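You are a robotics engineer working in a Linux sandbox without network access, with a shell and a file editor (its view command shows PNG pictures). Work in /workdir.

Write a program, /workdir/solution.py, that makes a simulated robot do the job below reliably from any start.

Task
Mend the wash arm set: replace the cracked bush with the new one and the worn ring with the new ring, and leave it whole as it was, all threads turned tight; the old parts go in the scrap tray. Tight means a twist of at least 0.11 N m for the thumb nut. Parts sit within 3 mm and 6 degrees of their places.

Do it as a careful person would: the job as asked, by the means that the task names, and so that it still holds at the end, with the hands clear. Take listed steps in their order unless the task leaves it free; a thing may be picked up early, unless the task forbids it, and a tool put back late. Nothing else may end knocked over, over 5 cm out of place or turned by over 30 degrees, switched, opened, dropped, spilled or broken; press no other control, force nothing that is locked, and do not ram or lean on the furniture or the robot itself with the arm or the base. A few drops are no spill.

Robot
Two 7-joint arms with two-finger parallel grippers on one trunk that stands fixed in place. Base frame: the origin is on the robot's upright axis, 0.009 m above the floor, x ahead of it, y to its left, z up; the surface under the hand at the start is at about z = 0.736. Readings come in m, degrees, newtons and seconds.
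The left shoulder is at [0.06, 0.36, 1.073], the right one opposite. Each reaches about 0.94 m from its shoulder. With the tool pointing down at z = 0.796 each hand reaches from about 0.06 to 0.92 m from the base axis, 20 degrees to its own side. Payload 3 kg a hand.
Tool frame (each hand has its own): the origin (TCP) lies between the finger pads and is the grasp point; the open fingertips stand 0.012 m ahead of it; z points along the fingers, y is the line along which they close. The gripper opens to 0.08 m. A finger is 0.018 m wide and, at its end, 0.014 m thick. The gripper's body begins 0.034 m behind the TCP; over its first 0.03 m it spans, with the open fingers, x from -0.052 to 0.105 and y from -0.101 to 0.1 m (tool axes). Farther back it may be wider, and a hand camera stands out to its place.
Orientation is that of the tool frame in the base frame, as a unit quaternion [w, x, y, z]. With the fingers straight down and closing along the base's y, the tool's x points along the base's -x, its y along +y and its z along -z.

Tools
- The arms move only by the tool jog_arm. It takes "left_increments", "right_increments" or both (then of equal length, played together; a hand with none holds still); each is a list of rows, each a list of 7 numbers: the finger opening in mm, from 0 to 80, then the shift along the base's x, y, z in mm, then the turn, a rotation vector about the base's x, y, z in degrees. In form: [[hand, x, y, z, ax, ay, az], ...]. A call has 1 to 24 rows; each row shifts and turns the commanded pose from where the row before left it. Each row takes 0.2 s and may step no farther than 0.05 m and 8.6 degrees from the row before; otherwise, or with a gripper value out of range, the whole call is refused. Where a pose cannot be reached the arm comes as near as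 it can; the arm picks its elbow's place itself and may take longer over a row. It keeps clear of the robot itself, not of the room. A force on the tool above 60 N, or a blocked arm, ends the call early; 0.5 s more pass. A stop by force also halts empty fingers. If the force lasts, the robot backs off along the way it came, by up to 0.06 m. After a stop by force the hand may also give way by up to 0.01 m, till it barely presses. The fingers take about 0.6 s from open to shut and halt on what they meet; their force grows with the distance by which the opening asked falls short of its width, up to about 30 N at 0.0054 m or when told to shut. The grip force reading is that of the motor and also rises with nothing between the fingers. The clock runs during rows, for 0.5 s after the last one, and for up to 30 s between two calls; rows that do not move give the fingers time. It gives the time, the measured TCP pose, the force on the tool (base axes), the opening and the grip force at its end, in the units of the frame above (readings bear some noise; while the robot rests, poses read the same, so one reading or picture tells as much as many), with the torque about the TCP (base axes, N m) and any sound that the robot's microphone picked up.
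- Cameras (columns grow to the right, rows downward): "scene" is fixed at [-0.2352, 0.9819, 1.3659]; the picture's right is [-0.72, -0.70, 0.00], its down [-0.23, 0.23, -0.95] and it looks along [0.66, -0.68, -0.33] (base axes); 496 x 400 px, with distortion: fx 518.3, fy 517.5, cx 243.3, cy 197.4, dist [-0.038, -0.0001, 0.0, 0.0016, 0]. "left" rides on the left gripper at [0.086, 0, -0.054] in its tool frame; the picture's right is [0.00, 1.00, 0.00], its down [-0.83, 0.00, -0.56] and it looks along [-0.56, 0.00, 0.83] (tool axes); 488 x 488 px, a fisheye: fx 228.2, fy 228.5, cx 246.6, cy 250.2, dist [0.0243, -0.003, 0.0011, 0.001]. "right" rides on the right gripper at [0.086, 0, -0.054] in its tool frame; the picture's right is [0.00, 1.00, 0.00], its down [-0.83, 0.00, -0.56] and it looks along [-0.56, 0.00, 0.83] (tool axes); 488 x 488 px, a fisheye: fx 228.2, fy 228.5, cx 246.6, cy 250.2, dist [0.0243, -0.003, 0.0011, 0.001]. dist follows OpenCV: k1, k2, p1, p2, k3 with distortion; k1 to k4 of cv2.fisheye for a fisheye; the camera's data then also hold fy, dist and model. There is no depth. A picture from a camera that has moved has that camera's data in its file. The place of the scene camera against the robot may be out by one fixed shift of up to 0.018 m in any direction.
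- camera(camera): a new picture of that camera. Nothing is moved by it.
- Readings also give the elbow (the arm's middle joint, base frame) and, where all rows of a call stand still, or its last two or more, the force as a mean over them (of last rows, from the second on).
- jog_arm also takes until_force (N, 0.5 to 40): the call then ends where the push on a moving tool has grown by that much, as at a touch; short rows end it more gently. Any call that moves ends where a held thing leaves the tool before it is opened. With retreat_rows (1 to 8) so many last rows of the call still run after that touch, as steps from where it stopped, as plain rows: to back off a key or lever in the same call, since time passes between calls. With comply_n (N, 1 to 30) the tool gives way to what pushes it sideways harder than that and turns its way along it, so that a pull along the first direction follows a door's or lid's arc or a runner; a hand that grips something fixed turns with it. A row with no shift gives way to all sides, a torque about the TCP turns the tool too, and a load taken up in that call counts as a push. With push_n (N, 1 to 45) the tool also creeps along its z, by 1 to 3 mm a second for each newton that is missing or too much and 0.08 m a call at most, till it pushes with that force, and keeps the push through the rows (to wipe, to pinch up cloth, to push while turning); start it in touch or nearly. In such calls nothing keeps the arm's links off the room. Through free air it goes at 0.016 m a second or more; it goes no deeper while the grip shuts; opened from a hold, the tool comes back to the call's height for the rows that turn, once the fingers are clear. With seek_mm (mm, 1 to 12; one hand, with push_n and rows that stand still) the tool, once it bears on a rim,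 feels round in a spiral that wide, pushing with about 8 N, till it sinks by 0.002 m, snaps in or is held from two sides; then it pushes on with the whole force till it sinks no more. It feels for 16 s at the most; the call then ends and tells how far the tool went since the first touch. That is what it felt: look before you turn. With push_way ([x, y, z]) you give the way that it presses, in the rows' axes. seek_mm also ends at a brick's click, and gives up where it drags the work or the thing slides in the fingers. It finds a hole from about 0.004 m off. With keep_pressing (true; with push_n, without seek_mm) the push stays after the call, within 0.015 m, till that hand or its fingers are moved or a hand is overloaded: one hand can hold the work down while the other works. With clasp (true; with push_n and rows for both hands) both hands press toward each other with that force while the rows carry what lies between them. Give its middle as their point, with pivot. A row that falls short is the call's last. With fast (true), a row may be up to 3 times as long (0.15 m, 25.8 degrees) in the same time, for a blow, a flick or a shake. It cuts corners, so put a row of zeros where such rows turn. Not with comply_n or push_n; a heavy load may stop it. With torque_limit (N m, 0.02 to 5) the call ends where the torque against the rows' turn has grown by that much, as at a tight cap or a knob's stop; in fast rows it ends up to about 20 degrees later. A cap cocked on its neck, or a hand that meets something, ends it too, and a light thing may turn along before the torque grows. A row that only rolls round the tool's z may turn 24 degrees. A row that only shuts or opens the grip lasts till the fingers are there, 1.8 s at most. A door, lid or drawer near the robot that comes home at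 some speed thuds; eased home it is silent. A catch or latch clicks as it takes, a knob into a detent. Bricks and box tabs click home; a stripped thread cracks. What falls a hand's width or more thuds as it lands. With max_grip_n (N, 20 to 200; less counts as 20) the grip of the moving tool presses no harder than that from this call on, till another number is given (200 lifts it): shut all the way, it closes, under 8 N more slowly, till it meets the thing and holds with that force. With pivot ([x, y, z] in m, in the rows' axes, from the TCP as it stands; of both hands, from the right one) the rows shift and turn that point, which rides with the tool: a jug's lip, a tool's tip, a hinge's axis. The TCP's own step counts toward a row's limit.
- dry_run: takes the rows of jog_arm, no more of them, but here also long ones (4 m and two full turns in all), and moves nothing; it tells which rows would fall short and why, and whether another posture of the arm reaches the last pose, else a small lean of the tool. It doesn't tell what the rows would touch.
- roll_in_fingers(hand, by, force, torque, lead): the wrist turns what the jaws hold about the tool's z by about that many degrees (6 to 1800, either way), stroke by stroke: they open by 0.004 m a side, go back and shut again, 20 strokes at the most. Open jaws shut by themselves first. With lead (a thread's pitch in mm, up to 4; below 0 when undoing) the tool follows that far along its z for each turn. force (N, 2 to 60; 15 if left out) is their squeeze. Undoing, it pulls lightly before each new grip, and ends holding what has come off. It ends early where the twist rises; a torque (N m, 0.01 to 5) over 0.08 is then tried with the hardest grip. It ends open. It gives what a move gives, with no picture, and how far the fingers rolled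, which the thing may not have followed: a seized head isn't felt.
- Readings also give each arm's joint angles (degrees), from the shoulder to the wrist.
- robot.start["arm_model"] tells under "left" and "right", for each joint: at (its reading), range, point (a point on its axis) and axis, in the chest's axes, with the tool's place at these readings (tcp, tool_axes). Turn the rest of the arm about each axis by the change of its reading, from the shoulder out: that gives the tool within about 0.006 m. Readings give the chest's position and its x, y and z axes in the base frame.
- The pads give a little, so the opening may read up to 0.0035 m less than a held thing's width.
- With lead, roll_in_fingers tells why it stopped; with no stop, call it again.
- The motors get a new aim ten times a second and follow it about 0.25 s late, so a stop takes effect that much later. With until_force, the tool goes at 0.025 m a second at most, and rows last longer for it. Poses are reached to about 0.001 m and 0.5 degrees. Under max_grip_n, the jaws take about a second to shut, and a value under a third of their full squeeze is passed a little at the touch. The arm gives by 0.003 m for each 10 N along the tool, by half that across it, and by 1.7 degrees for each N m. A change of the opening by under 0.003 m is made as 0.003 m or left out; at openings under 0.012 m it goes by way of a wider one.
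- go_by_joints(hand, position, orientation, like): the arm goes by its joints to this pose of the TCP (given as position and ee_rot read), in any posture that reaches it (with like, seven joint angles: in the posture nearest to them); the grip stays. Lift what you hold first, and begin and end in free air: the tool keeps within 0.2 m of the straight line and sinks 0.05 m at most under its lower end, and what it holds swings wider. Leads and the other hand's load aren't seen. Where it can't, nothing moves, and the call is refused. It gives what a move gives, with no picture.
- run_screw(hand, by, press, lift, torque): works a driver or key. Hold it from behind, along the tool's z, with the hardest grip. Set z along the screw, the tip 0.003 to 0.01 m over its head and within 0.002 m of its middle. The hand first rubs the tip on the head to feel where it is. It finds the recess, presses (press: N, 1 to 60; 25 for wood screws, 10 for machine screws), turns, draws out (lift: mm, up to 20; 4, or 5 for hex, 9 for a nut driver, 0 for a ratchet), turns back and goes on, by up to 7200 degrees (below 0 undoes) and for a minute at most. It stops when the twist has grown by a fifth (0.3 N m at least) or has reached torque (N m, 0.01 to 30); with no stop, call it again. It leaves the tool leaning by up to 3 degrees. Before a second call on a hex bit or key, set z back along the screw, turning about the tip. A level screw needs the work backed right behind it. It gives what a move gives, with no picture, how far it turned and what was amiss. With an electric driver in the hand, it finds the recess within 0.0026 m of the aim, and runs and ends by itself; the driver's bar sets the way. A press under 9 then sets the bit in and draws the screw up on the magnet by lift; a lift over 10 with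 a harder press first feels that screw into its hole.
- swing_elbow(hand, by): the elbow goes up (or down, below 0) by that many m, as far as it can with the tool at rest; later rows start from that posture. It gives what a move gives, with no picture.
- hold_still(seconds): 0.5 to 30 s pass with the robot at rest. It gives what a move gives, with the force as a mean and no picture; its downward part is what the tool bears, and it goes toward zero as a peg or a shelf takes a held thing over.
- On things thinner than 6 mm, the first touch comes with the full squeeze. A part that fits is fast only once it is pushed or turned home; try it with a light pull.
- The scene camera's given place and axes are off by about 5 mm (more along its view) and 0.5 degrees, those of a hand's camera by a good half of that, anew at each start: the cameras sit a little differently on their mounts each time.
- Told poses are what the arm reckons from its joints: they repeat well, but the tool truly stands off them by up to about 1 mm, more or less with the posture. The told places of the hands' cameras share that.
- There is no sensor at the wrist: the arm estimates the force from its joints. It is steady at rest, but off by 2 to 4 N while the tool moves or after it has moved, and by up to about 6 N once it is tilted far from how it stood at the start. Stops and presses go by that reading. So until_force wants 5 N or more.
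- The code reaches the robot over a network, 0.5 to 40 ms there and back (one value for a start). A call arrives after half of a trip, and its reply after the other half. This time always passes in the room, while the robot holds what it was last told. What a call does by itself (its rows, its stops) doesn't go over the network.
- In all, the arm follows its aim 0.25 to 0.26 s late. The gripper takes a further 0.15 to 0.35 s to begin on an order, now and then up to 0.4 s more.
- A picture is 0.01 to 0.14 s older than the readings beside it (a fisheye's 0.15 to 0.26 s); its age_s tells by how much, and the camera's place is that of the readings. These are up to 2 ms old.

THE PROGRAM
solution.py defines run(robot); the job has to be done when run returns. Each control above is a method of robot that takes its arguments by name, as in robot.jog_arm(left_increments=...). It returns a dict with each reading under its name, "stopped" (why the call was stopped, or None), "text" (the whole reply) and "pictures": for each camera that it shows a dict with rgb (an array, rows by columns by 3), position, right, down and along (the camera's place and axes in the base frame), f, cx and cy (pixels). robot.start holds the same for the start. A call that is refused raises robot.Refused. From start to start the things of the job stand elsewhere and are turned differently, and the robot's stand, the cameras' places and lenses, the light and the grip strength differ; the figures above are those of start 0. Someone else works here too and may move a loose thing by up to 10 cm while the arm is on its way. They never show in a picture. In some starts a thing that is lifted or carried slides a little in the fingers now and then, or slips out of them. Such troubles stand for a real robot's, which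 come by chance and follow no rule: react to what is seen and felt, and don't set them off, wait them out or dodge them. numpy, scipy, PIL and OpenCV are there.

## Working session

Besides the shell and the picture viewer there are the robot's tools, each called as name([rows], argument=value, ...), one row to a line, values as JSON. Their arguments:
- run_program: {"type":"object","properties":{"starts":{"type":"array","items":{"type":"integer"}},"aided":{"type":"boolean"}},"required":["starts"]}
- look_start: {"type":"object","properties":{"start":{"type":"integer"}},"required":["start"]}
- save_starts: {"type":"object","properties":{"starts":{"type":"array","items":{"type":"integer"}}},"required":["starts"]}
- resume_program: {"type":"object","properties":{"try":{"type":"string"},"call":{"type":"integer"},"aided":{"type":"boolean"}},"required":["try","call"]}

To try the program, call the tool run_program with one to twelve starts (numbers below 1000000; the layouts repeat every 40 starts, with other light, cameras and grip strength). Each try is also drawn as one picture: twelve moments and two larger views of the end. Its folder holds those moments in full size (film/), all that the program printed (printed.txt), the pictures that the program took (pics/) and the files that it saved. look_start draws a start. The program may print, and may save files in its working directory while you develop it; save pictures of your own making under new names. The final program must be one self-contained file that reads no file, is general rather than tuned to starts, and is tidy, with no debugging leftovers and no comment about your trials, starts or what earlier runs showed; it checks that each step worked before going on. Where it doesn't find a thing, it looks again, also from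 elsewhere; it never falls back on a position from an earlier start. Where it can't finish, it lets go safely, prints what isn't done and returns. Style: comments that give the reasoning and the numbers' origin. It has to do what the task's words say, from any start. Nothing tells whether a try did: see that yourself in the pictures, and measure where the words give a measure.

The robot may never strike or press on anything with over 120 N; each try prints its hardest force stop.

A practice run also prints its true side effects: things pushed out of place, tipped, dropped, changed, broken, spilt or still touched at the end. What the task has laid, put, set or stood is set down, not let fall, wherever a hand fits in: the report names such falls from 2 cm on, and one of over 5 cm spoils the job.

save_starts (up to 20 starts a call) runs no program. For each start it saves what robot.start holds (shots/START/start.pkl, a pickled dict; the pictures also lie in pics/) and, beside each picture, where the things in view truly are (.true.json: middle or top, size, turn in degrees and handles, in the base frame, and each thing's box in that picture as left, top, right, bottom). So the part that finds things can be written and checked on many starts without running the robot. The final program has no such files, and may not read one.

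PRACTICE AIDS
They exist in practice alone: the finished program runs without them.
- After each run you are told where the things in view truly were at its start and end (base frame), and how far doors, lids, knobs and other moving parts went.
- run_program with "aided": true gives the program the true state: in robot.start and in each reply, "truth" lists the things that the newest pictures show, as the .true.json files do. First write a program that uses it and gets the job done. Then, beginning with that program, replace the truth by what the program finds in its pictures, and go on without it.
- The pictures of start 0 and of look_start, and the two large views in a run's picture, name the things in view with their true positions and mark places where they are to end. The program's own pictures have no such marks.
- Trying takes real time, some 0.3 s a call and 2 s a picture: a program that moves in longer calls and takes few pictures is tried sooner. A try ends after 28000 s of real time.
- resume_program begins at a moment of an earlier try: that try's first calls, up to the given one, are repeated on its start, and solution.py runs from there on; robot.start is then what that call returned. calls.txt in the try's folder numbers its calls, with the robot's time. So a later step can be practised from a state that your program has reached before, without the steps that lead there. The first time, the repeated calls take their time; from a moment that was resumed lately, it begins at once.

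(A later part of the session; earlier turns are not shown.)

run_program(starts=[40,41,42,43,44,45,46,47,48,49,50,65], aided=true)

```text
start 40: the program ran to its end; ended at 527 s after 297 calls; force stops 0; side effects: none; picture: runs/024_start40/film.png
truly, at the start (base frame, m): new bush middle [0.572, 0.203, 0.75], turned 152.0 degrees; grey wash arm middle [0.771, 0.03, 0.812], turned -78.0 degrees; new ring middle [0.453, 0.095, 0.743], turned 96.0 degrees; steel rinse arm middle [0.771, 0.03, 0.851], turned -78.0 degrees; thumb nut middle [0.771, 0.03, 0.872], turned -78.0 degrees; cracked bush middle [0.771, 0.03, 0.79], turned -78.0 degrees; worn ring middle [0.771, 0.03, 0.833], turned -78.0 degrees; scrap tray top [0.734, -0.295, 0.746], turned -78.0 degrees; scrap tray middle [0.734, -0.295, 0.757], turned -78.0 degrees; service stand middle [0.771, 0.03, 0.809], turned -78.0 degrees; green kit board middle [0.742, 0.024, 0.739], turned -78.0 degrees
truly, at the end (base frame, m): new bush middle [0.771, 0.03, 0.79], turned 45.0 degrees; grey wash arm middle [0.771, 0.029, 0.812], turned -78.0 degrees; new ring middle [0.771, 0.03, 0.833], turned 96.0 degrees; steel rinse arm middle [0.77, 0.03, 0.851], turned -78.0 degrees; thumb nut middle [0.771, 0.03, 0.872], turned 157.0 degrees; cracked bush middle [0.731, -0.285, 0.754], turned -30.0 degrees; worn ring middle [0.737, -0.332, 0.753], turned -108.0 degrees; scrap tray top [0.734, -0.295, 0.746], turned -78.0 degrees
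[247] Trying again: the cracked bush is not where it was.
[524] Done: the set is whole and tight, and the old parts are in the tray.

start 41: the program ran to its end; ended at 462 s after 269 calls; force stops 0; side effects: none; picture: runs/024_start41/film.png
truly, at the start (base frame, m): new bush middle [0.629, 0.335, 0.751], turned -154.0 degrees; grey wash arm middle [0.683, 0.136, 0.813], turned -87.0 degrees; new ring middle [0.559, 0.329, 0.75], turned 141.0 degrees; steel rinse arm middle [0.683, 0.136, 0.852], turned -87.0 degrees; thumb nut middle [0.683, 0.136, 0.873], turned -87.0 degrees; cracked bush middle [0.683, 0.136, 0.791], turned -87.0 degrees; worn ring middle [0.683, 0.136, 0.834], turned -87.0 degrees; scrap tray top [0.596, -0.179, 0.747], turned -87.0 degrees; scrap tray middle [0.596, -0.179, 0.758], turned -87.0 degrees; green kit board middle [0.653, 0.135, 0.74], turned -87.0 degrees; service stand middle [0.683, 0.136, 0.809], turned -87.0 degrees
truly, at the end (base frame, m): new bush middle [0.683, 0.136, 0.791], turned 159.0 degrees; grey wash arm middle [0.684, 0.136, 0.813], turned -87.0 degrees; new ring middle [0.683, 0.136, 0.834], turned 140.0 degrees; steel rinse arm middle [0.683, 0.135, 0.852], turned -86.0 degrees; thumb nut middle [0.683, 0.136, 0.873], turned 152.0 degrees; cracked bush middle [0.596, -0.197, 0.755], turned 177.0 degrees; worn ring middle [0.592, -0.142, 0.754], turned -87.0 degrees; scrap tray top [0.596, -0.179, 0.747], turned -87.0 degrees
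[195] Trying again: the cracked bush slipped out of the fingers.
[459] Done: the set is whole and tight, and the old parts are in the tray.

start 42: the program ran to its end; ended at 487 s after 280 calls; force stops 0; side effects: none; picture: runs/024_start42/film.png
truly, at the start (base frame, m): new bush middle [0.601, 0.333, 0.767], turned -138.0 degrees; grey wash arm middle [0.738, 0.144, 0.829], turned -90.0 degrees; new ring middle [0.525, 0.316, 0.764], turned -72.0 degrees; steel rinse arm middle [0.738, 0.144, 0.868], turned -90.0 degrees; thumb nut middle [0.738, 0.144, 0.889], turned -90.0 degrees; cracked bush middle [0.738, 0.144, 0.807], turned -90.0 degrees; worn ring middle [0.738, 0.144, 0.85], turned -90.0 degrees; scrap tray top [0.635, -0.167, 0.763], turned -90.0 degrees; scrap tray middle [0.635, -0.167, 0.774], turned -90.0 degrees
truly, at the end (base frame, m): new bush middle [0.737, 0.143, 0.807], turned 147.0 degrees; grey wash arm middle [0.737, 0.143, 0.829], turned -90.0 degrees; new ring middle [0.737, 0.144, 0.85], turned 18.0 degrees; steel rinse arm middle [0.737, 0.143, 0.868], turned -89.0 degrees; thumb nut middle [0.737, 0.143, 0.889], turned 147.0 degrees; cracked bush middle [0.634, -0.179, 0.771], turned -147.0 degrees; worn ring middle [0.633, -0.131, 0.77], turned -89.0 degrees; scrap tray top [0.635, -0.167, 0.763], turned -90.0 degrees
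[482] Done: the set is whole and tight, and the old parts are in the tray.

start 43: the program ran to its end; ended at 463 s after 279 calls; force stops 0; side effects: none; picture: runs/024_start43/film.png
truly, at the start (base frame, m): new bush middle [0.693, 0.116, 0.761], turned -18.0 degrees; grey wash arm middle [0.721, -0.022, 0.823], turned -96.0 degrees; new ring middle [0.494, 0.154, 0.754], turned -173.0 degrees; steel rinse arm middle [0.721, -0.022, 0.862], turned -96.0 degrees; thumb nut middle [0.721, -0.022, 0.883], turned -96.0 degrees; cracked bush middle [0.721, -0.022, 0.801], turned -96.0 degrees; worn ring middle [0.721, -0.022, 0.844], turned -96.0 degrees; scrap tray top [0.582, -0.318, 0.757], turned -96.0 degrees; scrap tray middle [0.582, -0.318, 0.768], turned -96.0 degrees; service stand middle [0.721, -0.022, 0.819], turned -96.0 degrees
truly, at the end (base frame, m): new bush middle [0.721, -0.022, 0.801], turned -19.0 degrees; grey wash arm middle [0.721, -0.021, 0.823], turned -96.0 degrees; new ring middle [0.721, -0.022, 0.844], turned 97.0 degrees; steel rinse arm middle [0.721, -0.022, 0.862], turned -96.0 degrees; thumb nut middle [0.721, -0.022, 0.883], turned 35.0 degrees; cracked bush middle [0.58, -0.331, 0.765], turned -143.0 degrees; worn ring middle [0.585, -0.284, 0.764], turned -96.0 degrees; scrap tray top [0.582, -0.318, 0.757], turned -96.0 degrees; scrap tray middle [0.582, -0.318, 0.768], turned -96.0 degrees; red crew t-shirt middle [0.715, -0.587, 0.791], its own corners (two of the hem, then the upper outer ends) [[0.621, -0.585, 0.75], [0.727, -0.57, 0.749], [0.621, -0.706, 0.759], [0.653, -0.52, 0.748]], the middle of its top edge [0.821, -0.631, 0.752], 12% lying open
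[461] Done: the set is whole and tight, and the old parts are in the tray.

start 44: the program ran to its end; ended at 496 s after 288 calls; force stops 0; side effects: none; picture: runs/024_start44/film.png
truly, at the start (base frame, m): new bush middle [0.693, 0.309, 0.765], turned -83.0 degrees; grey wash arm middle [0.788, 0.195, 0.827], turned -76.0 degrees; new ring middle [0.566, 0.342, 0.764], turned -129.0 degrees; steel rinse arm middle [0.788, 0.195, 0.866], turned -76.0 degrees; thumb nut middle [0.788, 0.195, 0.887], turned -76.0 degrees; cracked bush middle [0.788, 0.195, 0.805], turned -76.0 degrees; worn ring middle [0.788, 0.195, 0.848], turned -76.0 degrees; scrap tray top [0.763, -0.131, 0.761], turned -76.0 degrees; scrap tray middle [0.763, -0.131, 0.772], turned -76.0 degrees
truly, at the end (base frame, m): new bush middle [0.788, 0.194, 0.805], turned -121.0 degrees; grey wash arm middle [0.788, 0.194, 0.827], turned -75.0 degrees; new ring middle [0.788, 0.195, 0.848], turned -129.0 degrees; steel rinse arm middle [0.788, 0.195, 0.866], turned -75.0 degrees; thumb nut middle [0.787, 0.194, 0.887], turned 163.0 degrees; cracked bush middle [0.759, -0.121, 0.769], turned -102.0 degrees; worn ring middle [0.771, -0.168, 0.768], turned -46.0 degrees; scrap tray top [0.763, -0.132, 0.761], turned -76.0 degrees
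[492] Done: the set is whole and tight, and the old parts are in the tray.

start 45: the program ran to its end; ended at 463 s after 283 calls; force stops 0; side effects: none; picture: runs/024_start45/film.png
truly, at the start (base frame, m): new bush middle [0.679, 0.0, 0.753], turned 35.0 degrees; grey wash arm middle [0.812, -0.161, 0.815], turned -102.0 degrees; new ring middle [0.833, 0.016, 0.752], turned -41.0 degrees; steel rinse arm middle [0.812, -0.161, 0.854], turned -102.0 degrees; thumb nut middle [0.812, -0.161, 0.876], turned -102.0 degrees; cracked bush middle [0.812, -0.161, 0.793], turned -102.0 degrees; worn ring middle [0.812, -0.161, 0.836], turned -102.0 degrees; scrap tray top [0.643, -0.441, 0.749], turned -102.0 degrees; scrap tray middle [0.643, -0.441, 0.76], turned -102.0 degrees; green kit board middle [0.783, -0.155, 0.742], turned -102.0 degrees; service stand middle [0.812, -0.161, 0.812], turned -102.0 degrees
truly, at the end (base frame, m): new bush middle [0.812, -0.16, 0.793], turned 49.0 degrees; grey wash arm middle [0.812, -0.16, 0.815], turned -102.0 degrees; new ring middle [0.812, -0.161, 0.836], turned -99.0 degrees; steel rinse arm middle [0.812, -0.161, 0.854], turned -103.0 degrees; thumb nut middle [0.812, -0.161, 0.876], turned 128.0 degrees; cracked bush middle [0.64, -0.451, 0.757], turned -152.0 degrees; worn ring middle [0.649, -0.404, 0.756], turned -102.0 degrees; scrap tray top [0.643, -0.441, 0.749], turned -102.0 degrees; scrap tray middle [0.643, -0.441, 0.76], turned -102.0 degrees
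[301] Trying again: the new ring is not where it was.
[461] Done: the set is whole and tight, and the old parts are in the tray.

start 46: the program ran to its end; ended at 507 s after 311 calls; force stops 0; side effects: none; picture: runs/024_start46/film.png
truly, at the start (base frame, m): new bush middle [0.548, 0.267, 0.763], turned 136.0 degrees; grey wash arm middle [0.727, 0.008, 0.826], turned -98.0 degrees; new ring middle [0.643, 0.214, 0.763], turned -84.0 degrees; steel rinse arm middle [0.727, 0.008, 0.865], turned -98.0 degrees; thumb nut middle [0.727, 0.008, 0.886], turned -98.0 degrees; cracked bush middle [0.727, 0.008, 0.804], turned -98.0 degrees; worn ring middle [0.727, 0.008, 0.847], turned -98.0 degrees; scrap tray top [0.582, -0.285, 0.76], turned -98.0 degrees; scrap tray middle [0.582, -0.285, 0.771], turned -98.0 degrees; service stand middle [0.727, 0.008, 0.823], turned -98.0 degrees; green kit board middle [0.698, 0.012, 0.753], turned -98.0 degrees
truly, at the end (base frame, m): new bush middle [0.729, 0.009, 0.804], turned 22.0 degrees; grey wash arm middle [0.729, 0.009, 0.826], turned -98.0 degrees; new ring middle [0.728, 0.009, 0.847], turned -84.0 degrees; steel rinse arm middle [0.729, 0.009, 0.865], turned -97.0 degrees; thumb nut middle [0.728, 0.009, 0.886], turned 141.0 degrees; cracked bush middle [0.58, -0.297, 0.768], turned -80.0 degrees; worn ring middle [0.587, -0.249, 0.767], turned 52.0 degrees; scrap tray top [0.582, -0.285, 0.76], turned -98.0 degrees; red crew t-shirt middle [0.709, -0.557, 0.794], its own corners (two of the hem, then the upper outer ends) [[0.615, -0.552, 0.753], [0.721, -0.54, 0.752], [0.612, -0.673, 0.762], [0.649, -0.488, 0.751]], the middle of its top edge [0.814, -0.603, 0.755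], 12% lying open; scrap tray middle [0.582, -0.285, 0.771], turned -98.0 degrees
[504] Done: the set is whole and tight, and the old parts are in the tray.

start 47: the program ran to its end; ended at 444 s after 257 calls; force stops 0; side effects: none; picture: runs/024_start47/film.png
truly, at the start (base frame, m): new bush middle [0.541, 0.223, 0.757], turned -178.0 degrees; grey wash arm middle [0.701, -0.01, 0.819], turned -88.0 degrees; new ring middle [0.615, 0.23, 0.756], turned 72.0 degrees; steel rinse arm middle [0.701, -0.01, 0.858], turned -88.0 degrees; thumb nut middle [0.701, -0.01, 0.879], turned -88.0 degrees; cracked bush middle [0.701, -0.01, 0.797], turned -88.0 degrees; worn ring middle [0.701, -0.01, 0.84], turned -88.0 degrees; scrap tray top [0.609, -0.325, 0.753], turned -88.0 degrees; scrap tray middle [0.609, -0.325, 0.764], turned -88.0 degrees
truly, at the end (base frame, m): new bush middle [0.701, -0.01, 0.797], turned 148.0 degrees; grey wash arm middle [0.7, -0.01, 0.819], turned -87.0 degrees; new ring middle [0.701, -0.01, 0.84], turned 72.0 degrees; steel rinse arm middle [0.701, -0.011, 0.858], turned -88.0 degrees; thumb nut middle [0.701, -0.01, 0.879], turned 149.0 degrees; cracked bush middle [0.61, -0.337, 0.761], turned -113.0 degrees; worn ring middle [0.608, -0.288, 0.76], turned -88.0 degrees; scrap tray top [0.609, -0.325, 0.753], turned -88.0 degrees; scrap tray middle [0.609, -0.325, 0.764], turned -88.0 degrees
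[442] Done: the set is whole and tight, and the old parts are in the tray.

start 48: the program ran to its end; ended at 531 s after 288 calls; force stops 0; side effects: none; picture: runs/024_start48/film.png
truly, at the start (base frame, m): new bush middle [0.757, 0.368, 0.752], turned -174.0 degrees; grey wash arm middle [0.838, 0.17, 0.814], turned -85.0 degrees; new ring middle [0.572, 0.332, 0.745], turned -50.0 degrees; steel rinse arm middle [0.838, 0.17, 0.853], turned -85.0 degrees; thumb nut middle [0.838, 0.17, 0.874], turned -85.0 degrees; cracked bush middle [0.838, 0.17, 0.792], turned -85.0 degrees; worn ring middle [0.838, 0.17, 0.835], turned -85.0 degrees; scrap tray top [0.758, -0.147, 0.748], turned -85.0 degrees
truly, at the end (base frame, m): new bush middle [0.837, 0.171, 0.792], turned 141.0 degrees; grey wash arm middle [0.838, 0.171, 0.814], turned -83.0 degrees; new ring middle [0.837, 0.171, 0.835], turned -129.0 degrees; steel rinse arm middle [0.838, 0.171, 0.853], turned -85.0 degrees; thumb nut middle [0.837, 0.171, 0.874], turned 150.0 degrees; cracked bush middle [0.758, -0.161, 0.756], turned -78.0 degrees; worn ring middle [0.754, -0.111, 0.755], turned 21.0 degrees; scrap tray top [0.758, -0.147, 0.748], turned -85.0 degrees
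[162] Trying again: the worn ring slipped out of the fingers.
[526] Done: the set is whole and tight, and the old parts are in the tray.

start 49: the program ran to its end; ended at 640 s after 388 calls; force stops 0; side effects: none; picture: runs/024_start49/film.png
truly, at the start (base frame, m): new bush middle [0.689, 0.226, 0.753], turned -130.0 degrees; grey wash arm middle [0.801, -0.055, 0.815], turned -102.0 degrees; new ring middle [0.734, 0.135, 0.752], turned 92.0 degrees; steel rinse arm middle [0.801, -0.055, 0.854], turned -102.0 degrees; thumb nut middle [0.801, -0.055, 0.875], turned -102.0 degrees; cracked bush middle [0.801, -0.055, 0.793], turned -102.0 degrees; worn ring middle [0.801, -0.055, 0.836], turned -102.0 degrees; scrap tray top [0.635, -0.337, 0.749], turned -102.0 degrees; scrap tray middle [0.635, -0.337, 0.76], turned -102.0 degrees
truly, at the end (base frame, m): new bush middle [0.798, -0.055, 0.793], turned -179.0 degrees; grey wash arm middle [0.799, -0.054, 0.815], turned -101.0 degrees; new ring middle [0.799, -0.055, 0.836], turned 13.0 degrees; steel rinse arm middle [0.798, -0.054, 0.854], turned -101.0 degrees; thumb nut middle [0.799, -0.055, 0.875], turned 152.0 degrees; cracked bush middle [0.633, -0.349, 0.757], turned -174.0 degrees; worn ring middle [0.642, -0.302, 0.756], turned -101.0 degrees; scrap tray top [0.635, -0.337, 0.749], turned -102.0 degrees; scrap tray middle [0.635, -0.337, 0.76], turned -102.0 degrees; red crew t-shirt middle [0.741, -0.617, 0.783], its own corners (two of the hem, then the upper outer ends) [[0.648, -0.606, 0.742], [0.755, -0.602, 0.74], [0.636, -0.727, 0.751], [0.686, -0.545, 0.74]], the middle of its top edge [0.842, -0.671, 0.743], 12% lying open
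[345] Trying again: the steel rinse arm is not where it was.
[636] Done: the set is whole and tight, and the old parts are in the tray.

start 50: the program ran to its end; ended at 583 s after 333 calls; force stops 0; side effects: none; picture: runs/024_start50/film.png
truly, at the start (base frame, m): new bush middle [0.551, 0.298, 0.76], turned -104.0 degrees; grey wash arm middle [0.706, 0.071, 0.822], turned -94.0 degrees; new ring middle [0.514, 0.214, 0.759], turned -36.0 degrees; steel rinse arm middle [0.706, 0.071, 0.861], turned -94.0 degrees; thumb nut middle [0.706, 0.071, 0.882], turned -94.0 degrees; cracked bush middle [0.706, 0.071, 0.8], turned -94.0 degrees; worn ring middle [0.706, 0.071, 0.843], turned -94.0 degrees; scrap tray top [0.582, -0.232, 0.756], turned -94.0 degrees; scrap tray middle [0.582, -0.232, 0.767], turned -94.0 degrees; service stand middle [0.706, 0.071, 0.819], turned -94.0 degrees; red crew t-shirt middle [0.728, -0.494, 0.79], its own corners (two of the hem, then the upper outer ends) [[0.634, -0.496, 0.749], [0.739, -0.476, 0.748], [0.64, -0.617, 0.758], [0.663, -0.43, 0.747]], the middle of its top edge [0.836, -0.532, 0.751], 12% lying open; green kit board middle [0.676, 0.073, 0.749], turned -94.0 degrees; wash arm leaflet middle [0.95, 0.056, 0.879], turned -94.0 degrees
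truly, at the end (base frame, m): new bush middle [0.706, 0.071, 0.8], turned 154.0 degrees; grey wash arm middle [0.706, 0.071, 0.822], turned -108.0 degrees; new ring middle [0.705, 0.071, 0.843], turned -141.0 degrees; steel rinse arm middle [0.705, 0.072, 0.861], turned -108.0 degrees; thumb nut middle [0.706, 0.072, 0.882], turned -118.0 degrees; cracked bush middle [0.58, -0.243, 0.764], turned -61.0 degrees; worn ring middle [0.585, -0.194, 0.763], turned -93.0 degrees; scrap tray top [0.582, -0.232, 0.756], turned -94.0 degrees; red crew t-shirt middle [0.728, -0.494, 0.79], its own corners (two of the hem, then the upper outer ends) [[0.634, -0.496, 0.749], [0.739, -0.476, 0.748], [0.64, -0.617, 0.758], [0.663, -0.43, 0.747]], the middle of its top edge [0.836, -0.532, 0.751], 12% lying open
[138] Trying again: the thumb nut is not where it was laid.
[210] Trying again: the thumb nut had to be turned over first.
[579] Done: the set is whole and tight, and the old parts are in the tray.

start 65: the program ran to its end; ended at 474 s after 270 calls; force stops 0; side effects: none; picture: runs/024_start65/film.png
truly, at the start (base frame, m): new bush middle [0.546, 0.154, 0.751], turned 140.0 degrees; grey wash arm middle [0.772, -0.037, 0.813], turned -76.0 degrees; new ring middle [0.636, 0.07, 0.75], turned 162.0 degrees; steel rinse arm middle [0.772, -0.037, 0.852], turned -76.0 degrees; thumb nut middle [0.772, -0.037, 0.873], turned -76.0 degrees; cracked bush middle [0.772, -0.037, 0.791], turned -76.0 degrees; worn ring middle [0.772, -0.037, 0.834], turned -76.0 degrees; scrap tray top [0.747, -0.363, 0.747], turned -76.0 degrees; service stand middle [0.772, -0.037, 0.81], turned -76.0 degrees; green kit board middle [0.743, -0.044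, 0.74], turned -76.0 degrees; scrap tray middle [0.747, -0.363, 0.758], turned -76.0 degrees
truly, at the end (base frame, m): new bush middle [0.772, -0.037, 0.791], turned 148.0 degrees; grey wash arm middle [0.772, -0.037, 0.813], turned -76.0 degrees; new ring middle [0.772, -0.037, 0.834], turned -138.0 degrees; steel rinse arm middle [0.772, -0.038, 0.852], turned -76.0 degrees; thumb nut middle [0.771, -0.037, 0.873], turned 159.0 degrees; cracked bush middle [0.751, -0.372, 0.755], turned -152.0 degrees; worn ring middle [0.739, -0.326, 0.754], turned -76.0 degrees; scrap tray top [0.747, -0.363, 0.747], turned -76.0 degrees
[199] Trying again: the cracked bush slipped out of the fingers.
[470] Done: the set is whole and tight, and the old parts are in the tray.
```

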